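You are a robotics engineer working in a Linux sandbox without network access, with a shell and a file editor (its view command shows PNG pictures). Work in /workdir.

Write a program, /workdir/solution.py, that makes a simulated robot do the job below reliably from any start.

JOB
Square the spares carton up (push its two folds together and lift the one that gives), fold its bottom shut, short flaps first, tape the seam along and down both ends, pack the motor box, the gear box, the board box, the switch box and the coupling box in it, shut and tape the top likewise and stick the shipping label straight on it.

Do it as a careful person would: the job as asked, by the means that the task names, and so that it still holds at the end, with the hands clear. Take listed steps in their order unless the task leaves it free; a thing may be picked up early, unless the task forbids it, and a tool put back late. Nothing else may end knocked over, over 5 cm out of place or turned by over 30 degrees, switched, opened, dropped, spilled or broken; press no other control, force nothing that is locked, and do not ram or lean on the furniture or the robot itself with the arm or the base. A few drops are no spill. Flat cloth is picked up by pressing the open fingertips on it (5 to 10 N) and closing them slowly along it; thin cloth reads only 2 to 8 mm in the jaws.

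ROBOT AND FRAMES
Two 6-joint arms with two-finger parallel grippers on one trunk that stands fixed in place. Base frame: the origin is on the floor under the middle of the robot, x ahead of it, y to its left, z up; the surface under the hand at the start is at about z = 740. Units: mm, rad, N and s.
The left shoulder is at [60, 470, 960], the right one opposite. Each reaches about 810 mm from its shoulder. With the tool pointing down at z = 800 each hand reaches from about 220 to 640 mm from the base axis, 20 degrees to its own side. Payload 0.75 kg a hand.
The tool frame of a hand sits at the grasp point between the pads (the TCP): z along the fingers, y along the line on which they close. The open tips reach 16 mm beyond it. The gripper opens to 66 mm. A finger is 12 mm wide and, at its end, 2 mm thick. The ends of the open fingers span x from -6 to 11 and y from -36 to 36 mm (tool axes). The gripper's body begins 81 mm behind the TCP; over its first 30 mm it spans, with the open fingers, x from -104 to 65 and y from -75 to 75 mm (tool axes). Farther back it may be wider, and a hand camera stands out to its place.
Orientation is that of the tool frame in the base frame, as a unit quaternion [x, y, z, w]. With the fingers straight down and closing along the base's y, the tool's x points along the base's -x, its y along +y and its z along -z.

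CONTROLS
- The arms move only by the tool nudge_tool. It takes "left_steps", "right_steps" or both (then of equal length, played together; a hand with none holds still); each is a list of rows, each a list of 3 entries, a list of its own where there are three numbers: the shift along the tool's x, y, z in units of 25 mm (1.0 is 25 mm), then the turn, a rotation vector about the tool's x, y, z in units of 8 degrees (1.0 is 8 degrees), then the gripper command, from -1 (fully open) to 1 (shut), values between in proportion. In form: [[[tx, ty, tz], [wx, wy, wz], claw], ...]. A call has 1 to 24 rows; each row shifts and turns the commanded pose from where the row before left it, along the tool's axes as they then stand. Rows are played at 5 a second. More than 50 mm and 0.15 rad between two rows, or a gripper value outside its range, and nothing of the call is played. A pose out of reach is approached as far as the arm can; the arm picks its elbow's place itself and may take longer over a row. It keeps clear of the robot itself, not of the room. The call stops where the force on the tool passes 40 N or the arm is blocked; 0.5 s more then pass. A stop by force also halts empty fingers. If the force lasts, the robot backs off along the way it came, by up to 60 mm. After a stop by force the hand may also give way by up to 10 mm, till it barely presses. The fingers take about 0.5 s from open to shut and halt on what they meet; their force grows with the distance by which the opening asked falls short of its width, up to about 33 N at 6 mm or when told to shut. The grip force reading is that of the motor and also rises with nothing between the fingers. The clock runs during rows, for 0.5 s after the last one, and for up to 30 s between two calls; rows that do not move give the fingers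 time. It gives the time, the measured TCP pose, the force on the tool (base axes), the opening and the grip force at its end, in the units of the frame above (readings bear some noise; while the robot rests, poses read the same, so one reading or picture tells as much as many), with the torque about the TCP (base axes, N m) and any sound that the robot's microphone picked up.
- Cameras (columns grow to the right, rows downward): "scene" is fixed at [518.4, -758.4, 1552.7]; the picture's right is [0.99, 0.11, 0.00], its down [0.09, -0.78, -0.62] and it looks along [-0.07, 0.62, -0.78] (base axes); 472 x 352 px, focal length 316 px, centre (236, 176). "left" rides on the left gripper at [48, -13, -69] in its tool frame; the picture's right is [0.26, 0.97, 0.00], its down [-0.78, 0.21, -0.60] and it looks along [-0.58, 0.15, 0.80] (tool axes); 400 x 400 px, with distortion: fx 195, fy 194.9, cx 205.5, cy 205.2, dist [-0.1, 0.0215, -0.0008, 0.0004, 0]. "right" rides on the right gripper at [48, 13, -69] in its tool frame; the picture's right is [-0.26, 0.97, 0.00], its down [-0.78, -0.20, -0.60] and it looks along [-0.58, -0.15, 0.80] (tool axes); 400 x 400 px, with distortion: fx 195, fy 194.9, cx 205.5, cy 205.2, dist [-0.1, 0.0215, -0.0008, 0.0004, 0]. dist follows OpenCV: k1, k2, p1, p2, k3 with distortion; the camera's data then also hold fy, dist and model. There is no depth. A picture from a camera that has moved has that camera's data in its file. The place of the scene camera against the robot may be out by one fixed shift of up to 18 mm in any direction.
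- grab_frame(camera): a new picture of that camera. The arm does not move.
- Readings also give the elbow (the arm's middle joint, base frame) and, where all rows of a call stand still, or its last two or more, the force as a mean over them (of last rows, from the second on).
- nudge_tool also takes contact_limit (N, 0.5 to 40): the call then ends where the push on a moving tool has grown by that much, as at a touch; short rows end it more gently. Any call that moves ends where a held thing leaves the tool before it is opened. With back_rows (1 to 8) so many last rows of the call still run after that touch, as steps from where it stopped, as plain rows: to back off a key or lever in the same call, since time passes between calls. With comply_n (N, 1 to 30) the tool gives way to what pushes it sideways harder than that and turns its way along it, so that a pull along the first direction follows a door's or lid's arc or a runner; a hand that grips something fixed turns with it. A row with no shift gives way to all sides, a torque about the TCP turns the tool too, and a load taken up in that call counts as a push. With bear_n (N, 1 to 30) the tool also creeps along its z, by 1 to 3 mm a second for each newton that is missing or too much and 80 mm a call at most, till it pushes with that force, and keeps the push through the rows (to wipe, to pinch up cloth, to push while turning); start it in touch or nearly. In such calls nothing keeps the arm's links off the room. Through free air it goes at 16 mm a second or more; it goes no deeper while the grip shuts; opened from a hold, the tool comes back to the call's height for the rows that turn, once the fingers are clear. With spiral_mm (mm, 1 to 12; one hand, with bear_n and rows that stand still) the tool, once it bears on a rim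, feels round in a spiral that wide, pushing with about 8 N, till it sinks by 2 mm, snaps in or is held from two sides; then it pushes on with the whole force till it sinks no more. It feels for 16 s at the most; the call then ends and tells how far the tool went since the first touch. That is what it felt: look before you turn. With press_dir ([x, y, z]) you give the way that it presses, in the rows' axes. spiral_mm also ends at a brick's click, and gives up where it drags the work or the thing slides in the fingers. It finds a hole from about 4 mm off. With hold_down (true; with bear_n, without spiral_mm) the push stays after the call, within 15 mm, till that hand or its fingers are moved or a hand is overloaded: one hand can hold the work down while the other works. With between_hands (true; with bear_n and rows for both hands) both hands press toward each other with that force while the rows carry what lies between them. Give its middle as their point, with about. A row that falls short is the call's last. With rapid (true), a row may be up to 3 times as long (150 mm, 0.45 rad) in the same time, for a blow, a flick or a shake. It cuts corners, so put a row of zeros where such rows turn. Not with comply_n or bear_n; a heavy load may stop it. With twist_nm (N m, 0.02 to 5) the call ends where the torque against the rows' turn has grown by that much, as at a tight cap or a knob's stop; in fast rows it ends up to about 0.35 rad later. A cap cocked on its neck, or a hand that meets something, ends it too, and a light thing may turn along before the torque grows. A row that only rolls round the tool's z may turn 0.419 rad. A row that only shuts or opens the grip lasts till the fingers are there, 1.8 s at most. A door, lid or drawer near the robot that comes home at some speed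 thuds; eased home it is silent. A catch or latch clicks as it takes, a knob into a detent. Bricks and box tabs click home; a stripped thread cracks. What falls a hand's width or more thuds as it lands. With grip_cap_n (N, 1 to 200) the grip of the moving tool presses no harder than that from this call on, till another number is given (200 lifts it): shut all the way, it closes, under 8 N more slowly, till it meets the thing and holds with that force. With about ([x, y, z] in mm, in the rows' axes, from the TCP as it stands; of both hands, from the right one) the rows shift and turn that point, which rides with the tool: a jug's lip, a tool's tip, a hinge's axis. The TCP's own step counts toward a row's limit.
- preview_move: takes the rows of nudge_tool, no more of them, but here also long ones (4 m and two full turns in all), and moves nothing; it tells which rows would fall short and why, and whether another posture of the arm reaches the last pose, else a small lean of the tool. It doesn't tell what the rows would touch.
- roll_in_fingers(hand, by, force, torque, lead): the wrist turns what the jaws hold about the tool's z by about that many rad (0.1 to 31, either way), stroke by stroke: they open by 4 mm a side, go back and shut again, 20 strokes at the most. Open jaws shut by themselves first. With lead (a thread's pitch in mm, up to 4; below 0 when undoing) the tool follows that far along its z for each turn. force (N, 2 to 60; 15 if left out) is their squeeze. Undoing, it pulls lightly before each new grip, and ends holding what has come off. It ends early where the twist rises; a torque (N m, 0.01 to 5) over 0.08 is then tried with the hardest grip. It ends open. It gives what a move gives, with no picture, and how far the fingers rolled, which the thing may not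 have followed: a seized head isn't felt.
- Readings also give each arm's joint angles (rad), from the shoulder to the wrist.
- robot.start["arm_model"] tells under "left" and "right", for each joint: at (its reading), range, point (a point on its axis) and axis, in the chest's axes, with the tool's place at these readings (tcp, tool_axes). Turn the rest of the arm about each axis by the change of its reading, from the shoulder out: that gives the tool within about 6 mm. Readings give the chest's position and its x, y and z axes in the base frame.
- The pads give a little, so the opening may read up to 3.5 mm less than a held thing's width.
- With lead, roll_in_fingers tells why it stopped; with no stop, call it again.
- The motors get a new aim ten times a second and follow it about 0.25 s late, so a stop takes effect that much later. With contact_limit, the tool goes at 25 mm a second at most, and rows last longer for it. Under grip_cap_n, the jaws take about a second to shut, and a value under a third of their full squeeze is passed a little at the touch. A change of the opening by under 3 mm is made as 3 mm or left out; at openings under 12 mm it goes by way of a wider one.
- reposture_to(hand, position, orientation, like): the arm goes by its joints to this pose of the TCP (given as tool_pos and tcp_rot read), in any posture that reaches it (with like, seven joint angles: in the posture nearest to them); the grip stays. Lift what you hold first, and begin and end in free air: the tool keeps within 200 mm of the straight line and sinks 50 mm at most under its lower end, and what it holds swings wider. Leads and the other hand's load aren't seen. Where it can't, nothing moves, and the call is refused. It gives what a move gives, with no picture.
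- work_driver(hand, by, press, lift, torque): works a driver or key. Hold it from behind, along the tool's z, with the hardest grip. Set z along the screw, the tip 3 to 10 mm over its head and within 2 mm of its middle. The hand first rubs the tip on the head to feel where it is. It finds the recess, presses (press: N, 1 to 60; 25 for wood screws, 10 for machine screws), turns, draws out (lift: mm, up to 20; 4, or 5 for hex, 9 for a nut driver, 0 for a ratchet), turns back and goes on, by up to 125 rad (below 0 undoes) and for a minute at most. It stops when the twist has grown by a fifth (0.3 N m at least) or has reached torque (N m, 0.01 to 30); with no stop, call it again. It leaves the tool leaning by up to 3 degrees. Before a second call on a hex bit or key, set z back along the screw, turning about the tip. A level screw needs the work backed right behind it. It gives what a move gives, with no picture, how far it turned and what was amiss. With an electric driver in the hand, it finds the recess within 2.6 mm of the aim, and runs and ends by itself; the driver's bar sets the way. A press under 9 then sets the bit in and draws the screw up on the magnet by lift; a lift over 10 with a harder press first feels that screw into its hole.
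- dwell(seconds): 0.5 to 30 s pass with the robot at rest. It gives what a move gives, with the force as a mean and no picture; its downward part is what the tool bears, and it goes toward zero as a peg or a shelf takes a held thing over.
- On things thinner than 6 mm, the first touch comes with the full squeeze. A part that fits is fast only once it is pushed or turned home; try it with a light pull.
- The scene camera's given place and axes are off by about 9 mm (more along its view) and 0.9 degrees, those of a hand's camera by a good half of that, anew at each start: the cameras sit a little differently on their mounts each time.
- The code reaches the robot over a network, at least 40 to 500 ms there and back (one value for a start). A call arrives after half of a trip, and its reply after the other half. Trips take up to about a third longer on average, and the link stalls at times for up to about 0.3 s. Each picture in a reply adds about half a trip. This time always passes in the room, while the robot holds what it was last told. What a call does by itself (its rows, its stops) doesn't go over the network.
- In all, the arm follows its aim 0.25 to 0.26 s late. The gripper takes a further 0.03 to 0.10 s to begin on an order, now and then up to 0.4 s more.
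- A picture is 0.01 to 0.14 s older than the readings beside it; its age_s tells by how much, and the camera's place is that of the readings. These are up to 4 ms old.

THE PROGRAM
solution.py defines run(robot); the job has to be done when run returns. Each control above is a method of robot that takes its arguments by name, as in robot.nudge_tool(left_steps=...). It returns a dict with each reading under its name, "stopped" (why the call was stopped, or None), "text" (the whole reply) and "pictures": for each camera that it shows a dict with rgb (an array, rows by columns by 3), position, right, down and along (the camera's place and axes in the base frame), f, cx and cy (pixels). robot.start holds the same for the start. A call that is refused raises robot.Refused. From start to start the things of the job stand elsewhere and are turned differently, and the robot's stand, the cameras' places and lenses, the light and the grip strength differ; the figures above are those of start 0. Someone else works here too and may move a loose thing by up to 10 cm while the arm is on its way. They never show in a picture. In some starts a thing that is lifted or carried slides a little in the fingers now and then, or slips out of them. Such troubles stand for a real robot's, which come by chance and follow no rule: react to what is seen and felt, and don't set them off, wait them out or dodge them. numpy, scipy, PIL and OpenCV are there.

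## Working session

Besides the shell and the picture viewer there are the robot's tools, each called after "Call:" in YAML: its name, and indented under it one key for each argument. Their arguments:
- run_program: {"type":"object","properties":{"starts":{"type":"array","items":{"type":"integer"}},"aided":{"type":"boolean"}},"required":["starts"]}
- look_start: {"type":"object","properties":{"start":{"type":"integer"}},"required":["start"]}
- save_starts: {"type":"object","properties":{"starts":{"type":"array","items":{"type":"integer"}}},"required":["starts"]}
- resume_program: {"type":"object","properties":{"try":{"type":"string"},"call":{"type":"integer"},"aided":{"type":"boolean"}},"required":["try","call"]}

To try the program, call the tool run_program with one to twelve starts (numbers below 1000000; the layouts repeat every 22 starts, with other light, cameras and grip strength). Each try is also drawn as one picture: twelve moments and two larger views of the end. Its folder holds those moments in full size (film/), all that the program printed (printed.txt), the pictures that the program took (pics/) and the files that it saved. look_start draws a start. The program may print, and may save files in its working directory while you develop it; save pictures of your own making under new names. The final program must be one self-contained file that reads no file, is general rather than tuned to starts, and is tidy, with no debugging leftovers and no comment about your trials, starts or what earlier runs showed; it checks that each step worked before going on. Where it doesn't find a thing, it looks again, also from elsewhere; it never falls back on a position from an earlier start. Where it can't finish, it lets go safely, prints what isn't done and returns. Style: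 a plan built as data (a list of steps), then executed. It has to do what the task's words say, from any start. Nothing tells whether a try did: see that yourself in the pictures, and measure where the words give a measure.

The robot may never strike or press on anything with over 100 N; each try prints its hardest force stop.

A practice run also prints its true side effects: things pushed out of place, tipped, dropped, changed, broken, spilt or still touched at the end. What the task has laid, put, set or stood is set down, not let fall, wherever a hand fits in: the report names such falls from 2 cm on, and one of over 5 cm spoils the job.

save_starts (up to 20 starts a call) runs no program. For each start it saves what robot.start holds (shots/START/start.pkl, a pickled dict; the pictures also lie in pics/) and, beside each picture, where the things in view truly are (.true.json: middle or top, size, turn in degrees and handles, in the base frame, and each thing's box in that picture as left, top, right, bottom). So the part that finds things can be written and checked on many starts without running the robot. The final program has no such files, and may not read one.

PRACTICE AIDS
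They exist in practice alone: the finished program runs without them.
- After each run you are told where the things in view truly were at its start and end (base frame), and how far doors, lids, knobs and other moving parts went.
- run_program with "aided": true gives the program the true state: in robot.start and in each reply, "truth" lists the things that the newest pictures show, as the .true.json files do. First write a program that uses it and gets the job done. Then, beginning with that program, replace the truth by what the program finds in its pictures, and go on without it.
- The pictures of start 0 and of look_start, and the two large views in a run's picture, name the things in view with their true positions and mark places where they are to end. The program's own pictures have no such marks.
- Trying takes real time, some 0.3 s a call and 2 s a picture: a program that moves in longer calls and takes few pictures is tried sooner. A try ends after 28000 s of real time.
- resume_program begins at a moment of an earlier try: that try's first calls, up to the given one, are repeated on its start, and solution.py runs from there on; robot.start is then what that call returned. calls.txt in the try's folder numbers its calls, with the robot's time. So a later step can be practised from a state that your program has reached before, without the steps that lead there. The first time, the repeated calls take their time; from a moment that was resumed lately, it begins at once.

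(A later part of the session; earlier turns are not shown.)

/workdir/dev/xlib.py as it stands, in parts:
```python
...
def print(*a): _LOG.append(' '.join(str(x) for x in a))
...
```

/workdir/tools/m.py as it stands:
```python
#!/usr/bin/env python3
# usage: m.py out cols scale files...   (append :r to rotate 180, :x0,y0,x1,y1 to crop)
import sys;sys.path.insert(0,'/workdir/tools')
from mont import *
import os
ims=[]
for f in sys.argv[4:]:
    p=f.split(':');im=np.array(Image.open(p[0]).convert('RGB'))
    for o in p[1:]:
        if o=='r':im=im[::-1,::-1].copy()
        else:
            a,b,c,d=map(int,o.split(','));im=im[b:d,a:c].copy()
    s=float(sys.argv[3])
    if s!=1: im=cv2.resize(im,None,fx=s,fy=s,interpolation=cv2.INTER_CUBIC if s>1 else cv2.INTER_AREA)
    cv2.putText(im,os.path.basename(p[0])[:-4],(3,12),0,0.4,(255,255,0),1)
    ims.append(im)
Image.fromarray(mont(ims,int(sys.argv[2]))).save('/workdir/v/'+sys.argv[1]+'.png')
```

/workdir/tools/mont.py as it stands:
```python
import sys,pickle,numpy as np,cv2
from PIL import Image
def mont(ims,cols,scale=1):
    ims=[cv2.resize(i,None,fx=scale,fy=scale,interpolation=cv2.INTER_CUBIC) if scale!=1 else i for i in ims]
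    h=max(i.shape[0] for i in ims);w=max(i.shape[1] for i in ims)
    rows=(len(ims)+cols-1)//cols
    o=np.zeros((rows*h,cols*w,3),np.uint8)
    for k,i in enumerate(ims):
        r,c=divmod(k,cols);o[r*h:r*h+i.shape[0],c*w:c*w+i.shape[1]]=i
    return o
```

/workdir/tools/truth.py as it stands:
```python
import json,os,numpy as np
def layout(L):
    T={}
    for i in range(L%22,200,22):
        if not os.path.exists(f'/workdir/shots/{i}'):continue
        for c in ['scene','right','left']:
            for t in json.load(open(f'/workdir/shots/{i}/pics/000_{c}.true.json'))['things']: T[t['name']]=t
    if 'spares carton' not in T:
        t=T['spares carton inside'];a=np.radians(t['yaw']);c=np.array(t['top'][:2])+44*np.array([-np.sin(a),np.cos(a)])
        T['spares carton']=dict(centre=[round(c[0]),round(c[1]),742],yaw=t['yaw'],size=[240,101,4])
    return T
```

```bash
cd /workdir && dev/p 064_start2 230 | sed -n '/square the carton/,$p' | head -120; ls runs/064_start2/ runs/064_start2/film
```

```text
== square the carton and stand it up () call 163 t287
  #164 see [ 419.5 -258.3   95.2    2. ] -> [ 419.4 -258.3   95.2   -4.6] front [ 419.4 -258.3  742. ] | truth backW 178; rightW 2
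  #167 see [ 419.4 -258.3   95.2    2. ] -> [ 419.7 -258.2   95.2   -0.4] front [ 419.7 -258.2  742. ] | truth backW 178; leftW 2; rightW 2
#168 t301 square_carton:1739 erect_carton:1781 | l lag [-2.9 -0.2 -4.2] r1 g0.0 F[ 0. -0.  0.] | r lag [-4.6  0.8 -3.6] r1 g0.0 F[-0.  0. -0.]
    snap 169: backW 178; leftW 2
#170 t302 settle:1139 square_carton:1741 | l lag [-0.2 -0.3  1.4] r0 g0.0 F[ 0. -0.  0.]
    snap 171: backW 178; leftW 2
#172 t304 settle:1139 square_carton:1741 | r lag [ 3.9 -0.6  1.6] r1 g0.0 F[-0.  0. -0.]
    snap 173: backW 178; leftW 2
#174 STOP ['square_carton:1742', 'erect_carton:1781'] stopped in row 15 (left hand): the force on the tool passed its limit at 40 N (the readings are from after the stop); the commanded pose is now the measured one
PRINT trouble in "square the carton and stand it up": stopped in row 15 (left hand): the force on the tool passed its limit at 40 N (the readings are from after the stop); the commanded pose is now the measured one
#175 t310 back_off:2015 | l lag [ 1.2 -1.1 13.3] r1 g30.0 F[0. 0. 0.]
#178 t317 back_off:2015 | r lag [4.7 2.2 7.4] r1 g30.0 F[0. 0. 0.]
  #181 see [ 419.7 -258.2   95.2    2. ] -> [ 417.7 -250.2   95.1   -4.8] front [ 417.7 -250.2  742. ] | truth backW 178; leftW 2; rightW 2
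  #184 see [ 417.7 -250.2   95.1    2. ] -> [ 417.9 -249.9   95.    -6.2] front [ 417.9 -249.9  742. ] | truth backW 178; leftW 2; rightW 2
#185 t329 square_carton:1739 erect_carton:1781 | l lag [-5.  -1.4 -5.9] r1 g0.0 F[ 0. -0.  0.] | r lag [-3.9  1.5 -3.5] r1 g0.0 F[-0.  0. -0.]
    snap 186: backW 178; leftW 2
#187 t330 settle:1139 square_carton:1741 | l lag [5.6 1.6 4.1] r1 g0.0 F[ 0. -0.  0.]
    snap 188: backW 178; leftW 2
#189 t331 settle:1139 square_carton:1741 | r lag [ 4.  -1.9  2.8] r1 g0.0 F[-0.  0. -0.]
    snap 190: backW 178; leftW 2
#191 t335 square_carton:1742 erect_carton:1781 | l lag [1.7 0.2 1.8] r1 g0.0 F[  1.3 -14.9  -3. ] | r lag [-0.6  0.4  1.6] r0 g0.0 F[-1.3 14.9 -0. ]
    snap 192: backW 178; leftW 2
#193 t338 square_carton:1743 erect_carton:1781 | l lag [ 1.9 -0.8  1.5] r1 g0.0 F[  1.3 -14.9  -3. ] | r lag [-0.8 -0.5  3.6] r1 g0.0 F[-1.3 14.9 -0. ]
    snap 194: backW 166; leftW 14
#195 t343 square_carton:1746 erect_carton:1781 | l lag [-1.1  0.3  2.2] r0 g0.0 F[ 0.1 -1.3 -1.3] | r lag [ 3.8 -2.   5.1] r1 g0.0 F[-0.1  1.3  0. ]
    snap 196:  [419, -245, 743] y-84.0 t0; backW 108; rightW 72
#197 t346 square_carton:1746 erect_carton:1781 | l lag [3.6 3.2 2.4] r0 g0.0 F[ 0.1 -1.3 -1.3] | r lag [4.  1.3 5.3] r1 g0.0 F[-0.1  1.3 -0. ]
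    snap 198:  [422, -243, 743] y-85.0 t0; backW 89; rightW 91
#199 t347 square_carton:1749 erect_carton:1781 | l lag [4.4 2.5 2.6] r0 g0.0 F[0. 0. 0.]
    snap 200:  [422, -243, 742] y-85.0 t0; backW 89; rightW 91
#201 t349 square_carton:1750 erect_carton:1781 | l lag [2.7 2.7 1.5] r1 g0.0 F[0. 0. 0.]
    snap 202:  [422, -243, 742] y-85.0 t0; backW 89; rightW 91
  #203 see [ 417.9 -249.9   95.    90. ] -> [ 423.2 -246.6   94.2   91.6] front [ 423.2 -246.6  742. ] | truth  [422, -243, 742] y-85.0 t0; backW 89; rightW 91
#206 t357 pinch_flap:1757 stand_carton:1767 | l lag [-1.5  0.7 -5.3] r1 g65.9 F[0. 0. 0.]
    snap 207:  [422, -242, 742] y-85.0 t0; backW 89; rightW 91
#208 t359 grip:1132 pinch_flap:1758 | l lag [-0.6 -0.2 -4.8] r1 g2.7 F[0. 0. 0.]
    snap 209:  [423, -242, 742] y-86.0 t0; backB 2; backW 89; rightW 91
#210 t360 stand_carton:1768 erect_carton:1782 | r lag [ 2.8 -0.3  5.4] r1 g0.0 F[0. 0. 0.]
    snap 211:  [423, -242, 742] y-86.0 t0; backB 2; backW 89; rightW 91
#212 t361 stand_carton:1769 erect_carton:1782 | r lag [ 2.7 -0.5  6.3] r1 g0.0 F[0. 0. 0.]
    snap 213:  [423, -242, 742] y-86.0 t0; backW 89; rightW 91
#215 t368 stand_carton:1771 erect_carton:1782 | l lag [  0.3   2.4 -11.7] r2 g2.4 F[0. 0. 0.]
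    snap 216:  [356, -134, 878] y-62.0 t81; backB -2; backW 122; rightW 58
#217 t369 stand_carton:1771 erect_carton:1782 | l lag [ 2.1  3.1 -5.8] r1 g2.4 F[0. 0. 0.]
    snap 218:  [359, -129, 876] y-60.0 t88; backW 123; frontT 2; rightW 57
#219 t371 stand_carton:1772 erect_carton:1782 | l lag [2.8 2.6 2.1] r0 g2.5 F[-0. -0. -2.]
    snap 220:  [358, -127, 876] y-60.0 t90; backW 124; frontT 2; rightW 56
#221 t373 stand_carton:1776 erect_carton:1782 | l lag [-0.5  0.  -3.2] r0 g65.9 F[0. 0. 0.]
    snap 222:  [348, -132, 876] y-56.0 t90; frontT 2; rightW 53
  #223 see [ 444.4 -143.1  119.8   58. ] -> [ 436.5 -138.6  123.1   52.5] front [ 350.1 -133.1  877.5] | truth  [348, -132, 876] y-56.0 t90; frontT 2; rightW 53
   cpu 2 site [ 455.5 -188.6  119.8]
== fold the bottom shut () call 223 t373
  #224 see [ 436.5 -138.6  123.1   52.5] -> [ 436.6 -138.6  123.2   52.7] front [ 350.2 -133.5  877.5] | truth  [348, -132, 876] y-56.0 t90; frontT 2; rightW 53
  #227 see [ 436.6 -138.6  123.2   52.7] -> [ 436.4 -139.1  123.1   52.6] front [ 350.  -133.7  877.5] | truth  [348, -132, 876] y-56.0 t90; backW 127; frontT 2; leftW 53; rightW 53
#228 t379 pinch_flap:1757 shut_flaps:1862 | l lag [ 0.7  1.2 -4.5] r1 g65.9 F[0. 0. 0.]
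    snap 229:  [348, -132, 876] y-56.0 t90; backW 127; frontT 2; leftW 53; rightW 53
#230 t381 grip:1132 pinch_flap:1758 | l lag [ 0.4  0.  -3.7] r1 g2.5 F[0. 0. 0.]
    snap 231:  [349, -125, 877] y-57.0 t90; backW 128; leftB -3; leftW 52; rightW 52
#232 t382 shut_flaps:1863 | l lag [ 0.6  0.2 -4.3] r1 g2.5 F[-0. -0. -6.]
    snap 233:  [348, -125, 876] y-57.0 t90; backW 128; leftB -4; leftW 52; rightW 52
#234 t384 pinch_flap:1757 shut_flaps:1864 | r lag [-0.6 -0.2 -4.5] r1 g65.5 F[0. 0. 0.]
    snap 235:  [348, -125, 876] y-57.0 t90; backW 128; leftB -4; leftW 52; rightW 52
#236 t385 grip:1132 pinch_flap:1758 | r lag [-0.5  0.8 -5.9] r1 g2.5 F[0. 0. 0.]
    snap 237:  [347, -127, 876] y-57.0 t90; backW 128; frontT 2; leftB -4; leftW 52; rightW 52
#238 t388 shut_flaps:1865 | r lag [-1.3  1.2 -6. ] r1 g2.5 F[0. 0. 0.]
    snap 239:  [372, -233, 878] y-57.0 t90; backT -2; backW 91; leftB -9; leftW 89; rightW 89
#240 t394 shut_flaps:1866 | r lag [ 5.1 -3.  -3. ] r0 g35.4 F[-0.8  1.3 -5.8]
    snap 241:  [367, -231, 876] y-57.0 t90; backW 92; frontT 3; leftB -9; leftW 88; rightB 61; rightW 88
#242 t398 shut_flaps:1866 | r lag [ -1.7   2.2 -13.8] r2 g0.0 F[ 0.1 -0.2 -7.9]
    snap 243:  [366, -232, 876] y-57.0 t90; backW 92; frontT 4; leftB -9; leftW 88; rightB 106; rightW 88
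#244 t400 shut_flaps:1868 | l lag [-1.7 -0.4 -4. ] r1 g43.7 F[0. 0. 0.]
    snap 245:  [366, -235, 877] y-54.0 t90; backW 92; frontT 2; leftW 88; rightB 108; rightW 88
  #246 see [ 449.9 -191.9  123.1   90. ] -> [ 439.3 -187.   126.5   91.1] front [ 369.4 -238.7  877.5] | truth  [366, -235, 877] y-54.0 t90; backW 92; frontT 2; leftW 88; rightB 108; rightW 88
#247 t403 shut_flaps:1872 | l lag [-2.   2.2 -4.6] r1 g43.7 F[-0.  0. -0.]
    snap 248:  [366, -235, 877] y-54.0 t90; backW 92; frontT 2; leftW 88; rightB 108; rightW 88
#249 t404 settle:1139 shut_flaps:1873 | l lag [ 0.5 -2.   0.7] r0 g43.7 F[-0.  0. -0.]
    snap 250:  [366, -235, 877] y-54.0 t90; backW 92; frontT 2; leftW 88; rightB 108; rightW 88
#251 t408 shut_flaps:1874 | l lag [-3.9  4.  -7. ] r2 g43.5 F[-0.1  0.2 -9.5]
    snap 252:  [385, -269, 876] y-56.0 t90; backW 92; frontT 2; leftB 2; leftW 88; rightB 104; rightW 88
#253 t412 shut_flaps:1875 | l lag [ -1.3   2.3 -22.3] r2 g30.2 F[-0.1  0.1 -4.8]
    snap 254:  [387, -274, 876] y-55.0 t90; backW 92; frontT 2; leftB 2; leftW 88; rightB 104; rightW 88
#255 t417 shut_flaps:1876 | l lag [ -8.6   7.6 -32.3] r5 g0.0 F[-0.  -0.  -9.8]
    snap 256:  [392, -284, 876] y-53.0 t90; backW 89; leftW 91; rightB 103; rightW 91
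#257 t419 shut_flaps:1878 | r lag [ 2.5 -3.   0. ] r1 g0.0 F[0. 0. 0.]
    snap 258:  [393, -290, 876] y-51.0 t90; backW 92; leftW 88; rightB 84; rightW 88
  #259 see [ 439.3 -187.   126.5   90. ] -> [ 463.3 -242.   127.8   92.6] front [ 394.6 -295.3  877.5] | truth  [393, -290, 876] y-51.0 t90; backW 92; leftW 88; rightB 84; rightW 88
#261 t424 shut_flaps:1883 | r lag [-1.  -0.9 -2.2] r0 g0.0 F[-0. -0.  0.]
    snap 262:  [393, -290, 876] y-51.0 t90; backW 92; rightB 84; rightW 88
#263 STOP ['shut_flaps:1884'] stopped in row 22 (right hand): the force on the tool passed its limit at 46 N (the readings are from after the stop); the commanded pose is now the measured one
PRINT trouble in "fold the bottom shut": stopped in row 22 (right hand): the force on the tool passed its limit at 46 N (the readings are from after the stop); the commanded pose is now the measured one
#264 t432 back_off:2015 | l lag [-2.5 -2.6  1.2] r1 g30.0 F[0. 0. 0.]
#266 t438 back_off:2015 | r lag [ 1.3 -0.9  6.9] r2 g30.0 F[0. 0. 0.]
   cpu 1 site [ 455.5 -188.6  119.8]
PRINT not done: fold the bottom shut
runs/064_start2/:
calls.txt
film
film.png
log.txt
pics
printed.txt
solution.py
state0033.pkl
state0044.pkl
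state0058.pkl
state0074.pkl
state0091.pkl
state0132.pkl
state0163.pkl
state0223.pkl
state0268.pkl

runs/064_start2/film:
00_0s.png
01_59s.png
02_147s.png
03_304s.png
04_346s.png
05_360s.png
06_373s.png
07_384s.png
08_401s.png
09_408s.png
10_419s.png
11_442s.png
```

```bash
cd /workdir && cat src/h_prepare.py src/i_boxes.py; cat dev/mock.py
```

```text
# ------------------------------------------------------ steps: preparation

def varied_postures(bench, hand, target, count):
    """Postures that all show the target to the hand's camera, yet differ in every joint."""
    toward, choices = bearing(SHOULDER[hand] - target), []
    for attempt in range(3000):
        if len(choices) > 80:
            break
        yaw, dip, distance, roll = bench.random.uniform((-75, 35, 290, -2.2),
                                                        (75, 80, 480 + attempt / 10, 2.2))
        point = looking(hand, target + heading(toward + yaw, -dip) * distance, target, roll)
        path, slack = bench.path_through(hand, [point], [bench.random.random() < 0.4])
        if slack > 30 and bench.room(hand, path, OPEN).min() > 35:
            choices.append(path[0])
    if not choices:
        raise Failed(f'the {hand} camera cannot get near the carton')
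    chosen = [bench.arms[hand].aim]
    for _ in range(count):
        def merit(q):
            differences = np.abs(np.array(chosen) - q) * vec(2, 1, 1, 1, 1.5, 0.8)
            novelty = np.linalg.norm(differences[1:], axis=1).min(initial=1.8)
            return novelty - 0.5 * np.abs(q - chosen[-1]).max()
        chosen.append(max(choices, key=merit))
    return chosen[1:]


def calibrate(bench):
    """Learn the errors of the joints and cameras from several views of the flat carton."""
    for hand in HANDS:
        bench.rest(hand)
    try:
        flat = find_flat_carton([bench.look('scene')])
    except Failed:
        flat = find_flat_carton([bench.peek(vec(450, -330, TABLE), 350), bench.look('scene')])
        bench.rest('right')
    bench.put_carton(Carton.lying(*flat, FLAT_OPENING))
    views = []
    for hand in HANDS:
        for q in varied_postures(bench, hand, bench.carton.centre, 5):
            bench.travel(hand, q, OPEN)
            views.append(bench.look(hand))
        bench.rest(hand)
    views.append(bench.look('scene'))
    if norm((find_flat_carton(views[-1:]) - flat) * (1, 1, 3)) > 8:
        raise Failed('the carton was moved meanwhile')
    calibration = copy.copy(bench.calibration)
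    flat = calibration.solve(views, flat)
    for hand, arm in bench.arms.items():
        arm.aim = arm.aim + calibration.offset[hand] - bench.calibration.offset[hand]
    bench.calibration = calibration
    bench.put_carton(Carton.lying(*flat, FLAT_OPENING))


def survey(bench):
    """Find the table's edges, the tape gun, the label and the boxes."""
    y, views = bench.carton.centre[1], [bench.look('scene')]
    targets = {'right': [(450, y - 560), (520, y - 250)], 'left': [(560, y + 250), (480, 170)]}
    for spread in (0, 90):
        for hand, places in targets.items():
            for place in places:
                target = vec(*(place + bench.random.uniform(-spread, spread, 2)), TABLE)
                views.append(bench.peek(target, hand=hand))
            bench.rest(hand)
        missing = take_stock(bench, views)
        if not missing:
            del bench.things['unseen']
            return
    raise Failed('not found: ' + ', '.join(missing))


def take_stock(bench, views):
    """Enter what the views show into the bench; gives the names of what they do not show."""
    for name in ('gun', 'feeder', *BOXES):
        bench.things.pop(name, None)
    bare = top_view(views, 'table', 0)
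    bench.depth = table_depth(bare)
    bench.things['leaflet'] = find_leaflet(views, bare, bench.depth)
    gun = find_gun(views, bench.depth > 0)
    if gun is not None:
        bench.put_gun(gun)
    label = find_label(views, (bench.depth > 10) & ~cells_near(bench.loose(), 0))
    if label is not None:
        bench.put_label(label)
    for name in BOXES:
        bench.see_box(name, views, 0)
    bench.clear = (bench.depth > 0) & ((smooth(bare, 30) > 0.5) | cells_near(bench.loose(), 45))
    return [name for name in ('gun', 'feeder', *BOXES) if name not in bench.things]


# ------------------------------------------------------------ steps: boxes

UPRIGHT = (False,)


def size_of(box):
    return 2 * np.linalg.norm(box[1:], axis=1)


def frame_of(box):
    return box[0], box[1:].T * 2 / size_of(box)


def box_grips(size):
    """Tool poses in a box's frame, with the width they grip: easy and upright ones first."""
    leans = (0, 12, -12, 24, -24, 34, -34, 44, -44, 54, -54)
    for tight, lean, side, sign in itertools.product((False, True), leans, (1, 0), (1, -1)):
        if size[side] < OPEN - 3 and (size[side] > OPEN - 8) == tight:
            jaws = np.eye(3)[side] * sign
            axes = axes_zy(cross(UP, jaws) * sin(lean) - UP * cos(lean), jaws)
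            height = max(size[2] - 20, 5.5 + TIP * cos(lean) + 6 * abs(sin(lean)))
            yield (UP * (height - size[2] / 2), axes), size[side]


def onto(box, grip, gap, rise, cant=0.0):
    """Waypoints from above a box down to a grip on it; cant tips the jaws' line."""
    position, axes = compose(frame_of(box), grip)
    axes = spin(cross(axes[:, 1], UP) * np.radians(cant)) @ axes
    position = position + UP * abs(cant) * 0.35
    return [(position + UP * rise, axes, gap), (position, axes, gap)]


@dataclass
class Carry:
    """How a box is to be gripped, and where it is to be set down from how high."""
    grip: tuple
    width: float
    cant: float
    place: np.ndarray
    rise: float


def plan_carry(bench, hand, name, places, rise=60.0, leeway=6.0):
    """The most upright grip with which the box can go to the first of the places, or None."""
    box, without = bench.things[name][0], ('arm', name)
    for cants in ((0,), (10, -10)):
        grips = [(grip, width, cant) for grip, width in box_grips(size_of(box)) for cant in cants
                 if bench.ease(hand, onto(box, grip, OPEN, 70, cant), ['table'], without, UPRIGHT) > 4]
        for (grip, width, cant), place in itertools.product(grips, places):
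            way = onto(place, grip, min(OPEN, width + 12), rise)
            if bench.ease(hand, way, ['table'], without, UPRIGHT) > leeway:
                return Carry(grip, width, cant, place, rise)
    return None


def search_box(bench, name):
    """Look for a box that is not where it was, from ever more places."""
    last, views = bench.things[name][0][0], []
    for offset in (0, -170, 170, -400, 400, -650):
        target = vec(np.clip(last[0], 380, 560), np.clip(last[1] + offset, -950, 350), TABLE)
        views += [bench.peek(target), bench.look('scene')]
        if bench.see_box(name, views, 130) or bench.see_box(name, views, 900):
            return
    raise Failed(f'the {name} is not to be seen')


def take_box(bench, hand, name, carry):
    """Look at the box from just above, grip it and lift it."""
    arm, box = bench.arms[hand], bench.things[name][0]
    way = onto(box, carry.grip, OPEN, 70, carry.cant)
    bench.make_way(hand, way)
    bench.enter(hand, way, UPRIGHT)
    if not bench.see_box(name, [bench.look(hand)], 60):
        search_box(bench, name)
        raise Failed(f'the {name} was not where it had been')
    seen = bench.things[name][0]
    seen[1:3] *= np.sign(seen[1] @ box[1])
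    if np.abs(corners(seen) - corners(box)).max() > 22:
        raise Failed(f'the {name} has been moved')
    above, down = onto(seen, carry.grip, OPEN, 30, carry.cant)
    bench.move(hand, [above, down], 9)
    if norm(bench.lag(hand)) > 8:
        raise Failed(f'the fingers did not get round the {name}')
    bench.grip(hand, SHUT)
    if abs(bench.gap(hand) + 1 - carry.width) > 4.5:
        raise Failed(f'the fingers did not close on the {name}')
    size = size_of(seen)
    middle, axes = invert(carry.grip)
    ends = np.linspace(-1, 1, 3)[:, None] * axes[:, 0] * (size[0] - size[1]) / 2
    arm.hold(np.insert(middle + ends, 3, np.hypot(*size[1:]) / 2 + 2, axis=1))
    bench.shift(hand, UP * 75, 15)


def set_box_down(bench, hand, name, carry):
    arm = bench.arms[hand]
    above, down = onto(carry.place, carry.grip, SHUT, carry.rise)
    bench.things[name] = []
    try:
        bench.make_way(hand, [above, down])
        bench.enter(hand, [above, down], UPRIGHT)
        bench.settle(hand)
        bench.move(hand, [shifted(down, UP * 18)], 16)
        if abs(bench.gap(hand) + 1 - carry.width) > 5:
            raise Slipped(f'the {name} is gone from the fingers')
    finally:
        bench.things[name] = [box_block(size_of(carry.place), *bench.pose(hand)[0][:2], 0)]
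    bench.move(hand, [shifted(down, UP * -2.5)], 5)
    bench.grip(hand, min(OPEN, carry.width + 14))
    arm.hold(NOTHING)
    bench.things[name] = [carry.place]
    bench.shift(hand, UP * 30, 10)
    bench.shift(hand, UP * (carry.rise - 28), 25)


def carry_box(bench, hand, name, carry):
    take_box(bench, hand, name, carry)
    try:
        set_box_down(bench, hand, name, carry)
    except Slipped:
        back_off(bench)
        search_box(bench, name)
        raise


def free_spots(bench, name, room):
    """Bare cells, 15 mm apart, where a box has room."""
    free = (bench.depth > 55) & (smooth(bench.clear.astype(np.float32), 60) > 0.9)
    free &= ~cells_near(bench.loose([name]), room) & ~cells_near(bench.things['gun'], 88)
    return GRID[::3, ::3][free[::3, ::3]]


def parking_places(bench, name):
    """Places beyond the tape gun, nearest to the right arm first."""
    size, shoulder = size_of(bench.things[name][0]), SHOULDER['right'][:2]
    spots = [spot for spot in free_spots(bench, name, 62) if spot[1] < bench.gun[1]]
    spots.sort(key=lambda spot: norm(spot - shoulder))
    return [box_block(size, *spot, bearing(spot - shoulder) + more)
            for spot in spots[:40] for more in (0, 180, 90, 270)]


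def relay_places(bench, name):
    """Places between the arms, from which the right hand can take the box on."""
    size = size_of(bench.things[name][0])
    spots = sorted(free_spots(bench, name, 68), key=lambda spot: norm(spot - (300, 0)))
    return [box_block(size, *spot, bearing(spot - SHOULDER['right'][:2]) + more)
            for spot in spots[:30] for more in (0, 180)]


def parked(bench, name):
    return bench.things[name][0][0][1] < bench.gun[1] - 40


def park_box(bench):
    """Move one more box beyond the tape gun, by way of the left hand if need be."""
    names = sorted((name for name in BOXES if not parked(bench, name)),
                   key=lambda name: norm(bench.things[name][0][0] - SHOULDER['right']))
    for hand, name in itertools.chain(*(itertools.product([hand], names) for hand in HANDS[::-1])):
        places = (parking_places if hand == 'right' else relay_places)(bench, name)
        carry = plan_carry(bench, hand, name, places)
        if carry:
            carry_box(bench, hand, name, carry)
            if hand == 'left':
                bench.rest(hand)
                carry = plan_carry(bench, 'right', name, parking_places(bench, name))
                if not carry:
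                    raise Failed(f'the right hand cannot take the {name} on')
                carry_box(bench, 'right', name, carry)
            return
    if names:
        raise Failed('out of reach: ' + ', '.join(names))
"kinematic dry run: the robot goes where it is told, vision returns the guess"
import sys;sys.path.insert(0,'/workdir/dev')
import lib
from lib import *
from truth import layout
ALL=pickle.load(open('/tmp/all.pkl','rb'))
class Refused(Exception): pass
class Robot:
    Refused=Refused
    def __init__(s,st): s.start=pickle.load(open(f'/workdir/shots/{st}/start.pkl','rb'));s.t=0;s.n=0;s.rep=0
    def read(s):
        r=dict(s.start,time=s.t,stopped=None,text='');s.n+=1
        for h,a in s.b.arms.items():
            r[f'{h}_joint angles']=np.insert(a.aim*MIRROR[h],2,0).tolist();r[f'{h}_finger_gap']=max(a.gap,s.width.get(h,3))
        return r
    width={}
    def nudge_tool(s,**k):
        n=max(len(v) for kk,v in k.items() if kk.endswith('steps'));s.t+=n*.2+.8
        for h,a in s.b.arms.items():
            if f'{h}_steps' in k:
                assert 1<=len(k[f'{h}_steps'])<=24
                d=norm(a.command[0]-a.pose[0])
                if d>55: print('   command',round(d),'off',h)
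        return s.read()
    def reposture_to(s,**k): s.t+=2.2;s.rep+=1;return s.read()
    def grab_frame(s,**k): s.t+=.3;return s.read()
def see(s,make,guess,spread,*a,**k): s.put_carton(make(vec(*guess)));s.robot.t+=.5;return vec(*guess)
Bench.see_carton=see
Bench.see_box=lambda s,*a:True
Rig.look=lambda s,c:None
_take=take_box
def take_box(b,h,n,c): b.robot.width={h:c.width-1};_take(b,h,n,c)
_set=set_box_down
def set_box_down(b,h,n,c): _set(b,h,n,c);b.robot.width={}
lib.take_box,lib.set_box_down=take_box,set_box_down
def bench(st):
    r=Robot(st);b=r.b=Bench(r);b.__dict__.update(copy.deepcopy(ALL[st]));b.things.pop('unseen',None)
    c=layout(st)['spares carton'];b.put_carton(Carton.lying(*c['centre'][:2],c['yaw']+180,2));b.gun_home=b.gun
    for h in HANDS: b.rest(h)
    return b
if os.path.exists('/workdir/dev/mock2.py'): exec(open('/workdir/dev/mock2.py').read())
if __name__=='__main__':
  for st in map(int,sys.argv[1:]) if sys.argv[1:] else ALL:
    b=bench(st);out=[]
    for step in PLAN[2:]:
        t,c=b.robot.t,time.time()
        try: step.action(b,*step.arguments)
        except Failed as e:
            import traceback;out.append(f'FAILED {step.purpose}: {e} '+' '.join(f'{f.name}:{f.lineno}' for f in traceback.extract_tb(e.__traceback__)[1:]));break
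        out.append('%s %.0f/%.0f'%(step.action.__name__[:5],b.robot.t-t,time.time()-c))
    print(st,*out,'| total %.0f calls %d rep %d'%(b.robot.t,b.robot.n,b.robot.rep))
```

```bash
cd /workdir && python tools/m.py a 2 1.6 runs/064_start2/film/07_384s.png runs/064_start2/film/08_401s.png runs/064_start2/film/09_408s.png runs/064_start2/film/10_419s.png; python -c "
from PIL import Image
print(Image.open('/workdir/runs/064_start2/film/08_401s.png').size)"; cat dev/xlib.py | head -5; cat src/c_vision.py
```

```text
(640, 400)
import numpy as np, time, json, cv2
from scipy.spatial.transform import Rotation as Rot
np.set_printoptions(precision=1,suppress=True,linewidth=200)
_LOG=[];DATA=[]
def print(*a): _LOG.append(' '.join(str(x) for x in a))


# ------------------------------------------------------------------ vision

class View:
    """A picture freed of lens distortion, with its camera's pose and its colour measures."""

    def __init__(self, reply, camera):
        picture, self.camera = reply['pictures'][camera], camera
        self.joints = {hand: joints(reply, hand) for hand in HANDS}
        self.gaps = {hand: reply[f'{hand}_finger_gap'] for hand in HANDS}
        rgb = picture['rgb'].astype(np.float32)
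        self.focal, self.middle = picture['f'], vec(picture['cx'], picture['cy']) - 0.5
        self.hidden = np.zeros(rgb.shape[:2], np.uint8)
        if picture.get('dist') is not None:
            lens = np.array([[self.focal, 0, self.middle[0]], [0, picture['fy'], self.middle[1]],
                             [0, 0, 1]])
            self.middle = vec(240, 240)
            ideal = np.array([[self.focal, 0, 240], [0, self.focal, 240], [0, 0, 1.0]])
            maps = cv2.initUndistortRectifyMap(lens, vec(*picture['dist']), None, ideal,
                                               (480, 480), cv2.CV_32FC1)
            rgb = cv2.remap(rgb, *maps, cv2.INTER_LINEAR)
            self.hidden = cv2.remap(self.hidden, *maps, cv2.INTER_LINEAR, borderValue=255)
        axes = np.column_stack([picture['right'], picture['down'], picture['along']])
        self.pose = vec(*picture['position']), Rotation.from_matrix(axes).as_matrix()
        self.rgb, self.border, self.colours = rgb, self.hidden.copy(), {}
        red, green, blue = np.moveaxis(cv2.GaussianBlur(rgb, (0, 0), 0.6) + 6, 2, 0)
        self.red, self.blue, self.light = np.log(red / green), np.log(blue / green), green

    def project(self, points):
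        local = (points - self.pose[0]) @ self.pose[1]
        pixels = self.middle + self.focal * local[..., :2] / np.maximum(local[..., 2:], 1)
        return np.clip(pixels, -5000, 5000)

    def sample(self, image, pixels, outside=0.0):
        return map_coordinates(image, [pixels[..., 1], pixels[..., 0]], float, 1, cval=outside)

    def stencil(self, pieces):
        """The window that convex pieces, given by their corners, show in, and their mask in it."""
        pixels = self.project(np.vstack(pieces))
        size = self.hidden.shape[::-1]
        low = np.clip(pixels.min(0), 0, np.subtract(size, 1)).astype(int)
        high = np.clip(pixels.max(0) + 2, low + 1, size).astype(int)
        mask = np.zeros((high - low)[::-1], np.uint8)
        pixels, first = np.rint((pixels - low) * 16).astype(np.int32), 0
        for piece in pieces:
            cv2.fillConvexPoly(mask, cv2.convexHull(pixels[first:first + len(piece)]), 1, shift=4)
            first += len(piece)
        return np.s_[low[1]:high[1], low[0]:high[0]], mask

    def draw(self, pieces):
        picture = np.zeros_like(self.hidden)
        window, mask = self.stencil(pieces)
        picture[window] = mask
        return picture

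    def hide_balls(self, balls, margin):
        depths = (balls[:, :3] - self.pose[0]) @ self.pose[1][:, 2]
        for pixel, depth, radius in zip(self.project(balls[:, :3]), depths, balls[:, 3] + margin):
            if depth > radius:
                size = radius * np.hypot(self.focal, norm(pixel - self.middle)) / depth
                cv2.circle(self.hidden, (int(pixel[0]), int(pixel[1])), int(size + 1), 255, -1)

    def hide_pieces(self, pieces, margin):
        self.hidden |= 255 * cv2.dilate(self.draw(pieces), np.ones((2 * margin + 1,) * 2))

    def colour(self, name):
        """How much each pixel has the named colour, from 0 to 1."""
        if name not in self.colours:
            self.colours[name] = self.measure(name)
        return self.colours[name]

    def measure(self, name):
        red, blue = self.red, self.blue
        if name == 'brown':
            return ramp(red - blue, 0.14, 0.3) * ramp(red, -0.02, 0.08) * ramp(blue, -0.04, -0.14)
        if name == 'card':
            return self.colour('brown') * ramp(red - blue, 1.0, 0.85)
        if name == 'tape':
            return ramp(red - blue, 0.75, 0.9) * ramp(red, 0.2, 0.3) * ramp(blue, -0.3, -0.4)
        if name == 'yellow':
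            return ramp(blue, -0.15, -0.3) * ramp(red, -0.12, -0.04) * ramp(red + blue / 3, 0.07, 0)
        if name == 'red':
            return ramp(red, 0.16, 0.32) * ramp(red + 2 * blue, -0.05, 0.1)
        teal = (red < -0.18) & (np.abs(blue - 0.02) < 0.14) & (self.hidden == 0)
        tint, level = (np.median(blue[teal]), np.median(self.light[teal])) if teal.any() else (0, 150)
        if name == 'table':
            return ramp(red, -0.08, -0.17) * ramp(np.abs(blue - tint), 0.15, 0.08)
        if name == 'blue':
            return ramp(blue - tint, 0.08, 0.17) * ramp(blue - red, 0.2, 0.35)
        if name == 'green':
            return ramp(blue - tint, -0.07, -0.15) * ramp(red, -0.1, -0.2)
        if name == 'dark':
            return ramp(self.light / level, 0.75, 0.55) * ramp(np.hypot(red, blue), 0.35, 0.25)
        plain = ramp(np.hypot(red, blue), 0.22, 0.12)
        if name == 'pale':
            return plain * ramp(self.light / level, 0.4, 0.55)
        return plain * ramp(self.light / level, 0.85, 1.1)


@dataclass
class Sight:
    """A view with the evidence, pixel by pixel, for a thing and for its surroundings."""
    view: View
    inside: np.ndarray
    outside: np.ndarray

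    @classmethod
    def of(cls, view, colour):
        inside = view.colour(colour)
        return cls(view, inside, 1 - inside)

    def __post_init__(self):
        self.evidence = ((self.inside - self.outside) * (self.view.hidden == 0)).astype(np.float32)

    def cover(self, pieces):
        """Pixels of the thing that the pieces cover, less those of its surroundings."""
        window, mask = self.view.stencil(pieces)
        return float((self.evidence[window] * mask).sum())

    def outline(self, pieces):
        """Points on the silhouette, as weights of the pieces' corners, and their normals."""
        view, first, weights, normals = self.view, 0, [], []
        pixels = view.project(np.vstack(pieces))
        for piece in pieces:
            flat = pixels[first:first + len(piece)].astype(np.float32)
            hull = cv2.convexHull(flat, returnPoints=False)[:, 0] + first
            first += len(piece)
            for i, j in zip(hull, np.roll(hull, -1)):
                edge = pixels[j] - pixels[i]
                count = int(min(norm(edge) / 3 + 0.5, 150))
                if count:
                    rows = np.zeros((count, len(pixels)))
                    rows[:, j] = (np.arange(count) + 0.5) / count
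                    rows[:, i] = 1 - rows[:, j]
                    weights.append(rows)
                    normals.append(np.tile(unit([edge[1], -edge[0]]), (count, 1)))
        if not weights:
            return np.zeros((0, len(pixels))), np.zeros((0, 2))
        weights, normals = np.vstack(weights), np.vstack(normals)
        points = weights @ pixels
        free = view.sample(view.draw(pieces), points + 2 * normals, 1) < 0.1
        for step in (-3, 3):
            free &= view.sample(view.hidden, points + step * normals, 1) == 0
        return weights[free], normals[free]

    def trace(self, pieces, reach):
        """Outline points with the picture's edge within reach pixels, and the count of all."""
        view = self.view
        weights, normals = self.outline(pieces)
        points = weights @ view.project(np.vstack(pieces))
        steps = np.arange(-reach - 3, reach + 3.1, 0.5)
        lines = points[:, None] + steps[:, None] * normals[:, None]
        seen = view.sample(view.hidden, lines, 1) == 0
        inside, outside = (uniform_filter1d(view.sample(image, lines) * seen, 5)
                           for image in (self.inside, self.outside))
        merit = np.minimum(inside[:, 2:-10], outside[:, 10:-2])
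        merit = np.minimum(merit, 0.8) + 0.2 * (inside[:, 4:-8] + outside[:, 8:-4])
        best = (merit - 0.3 * np.abs(steps[6:-6]) / reach).argmax(1)
        found = merit[np.arange(len(best)), best] > 0.7
        points = (points + steps[6 + best][:, None] * normals)[found]
        weights, normals, total = weights[found], normals[found], len(found)
        lines = points[:, None] + np.arange(-3, 3.1, 0.5)[:, None] * normals[:, None]
        colours = np.stack([view.sample(view.rgb[..., c], lines) for c in range(3)], -1)
        colours -= 0.85 * colours.mean(-1, keepdims=True)
        inner, outer = colours[:, :2].mean(1), colours[:, -2:].mean(1)
        contrast = (inner - outer) / (((inner - outer) ** 2).sum(1, keepdims=True) + 1)
        share = np.einsum('nsc,nc->ns', colours[:, 2:-2] - outer[:, None], contrast)
        offsets = np.clip(share, 0, 1).sum(1) * 0.5 - 2.25
        return weights, normals, (points * normals).sum(1) + offsets, total


@dataclass
class Match:
    """Fitted values, with their information matrix and the outline points that agree."""
    values: np.ndarray
    information: np.ndarray
    agreeing: int
    total: int

    def good(self, share, count):
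        return self.agreeing >= max(count, share * self.total)


def search(shape, guess, spread, sights, rounds=12, crowd=48):
    """Values near guess at which shape(values) covers most of the thing and least else."""
    random = np.random.default_rng(0)
    mean, scatter = np.zeros(len(guess)), np.eye(len(guess))
    for _ in range(rounds):
        tries = random.multivariate_normal(mean, scatter, crowd)
        shapes = [shape(guess + z * spread) for z in tries]
        merit = [sum(sight.cover(pieces) for sight in sights) - 2 * z @ z
                 for pieces, z in zip(shapes, tries)]
        best = tries[np.argsort(merit)[-crowd // 6:]]
        scatter = 0.3 * scatter + 0.7 * (best - mean).T @ (best - mean) / len(best)
        mean = best.mean(0)
    return guess + mean * spread


def fit(shape, guess, spread, sights, reaches=(8, 4, 3, 2)):
    """Move the silhouette of shape(values) onto the edges in the pictures."""
    guess, spread = vec(*guess), vec(*spread)
    z = np.zeros(len(guess))
    for reach in reaches:
        traces = [sight.trace(shape(guess + z * spread), reach) for sight in sights]

        def errors(at):
            points = np.vstack(shape(guess + at * spread))
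            return np.concatenate([(weights @ sight.view.project(points) * normals).sum(1) - aims
                                   for sight, (weights, normals, aims, _) in zip(sights, traces)])

        for scale in (reach, reach / 2, reach / 4, reach / 5):
            error = errors(z)
            slope = np.column_stack([(errors(z + dz) - error) * 1e3
                                     for dz in np.eye(len(z)) / 1e3])
            trusted = slope.T / (1 + (error / scale) ** 2)
            z = z - np.linalg.solve(trusted @ slope + np.eye(len(z)), trusted @ error + z)
    return Match(guess + z * spread, trusted @ slope / np.outer(spread, spread),
                 int((np.abs(errors(z)) < 1.2).sum()), sum(trace[3] for trace in traces))


def locate(shape, guess, spread, sights):
    rough = search(shape, vec(*guess), vec(*spread), sights)
    return fit(shape, rough, spread, sights)
```

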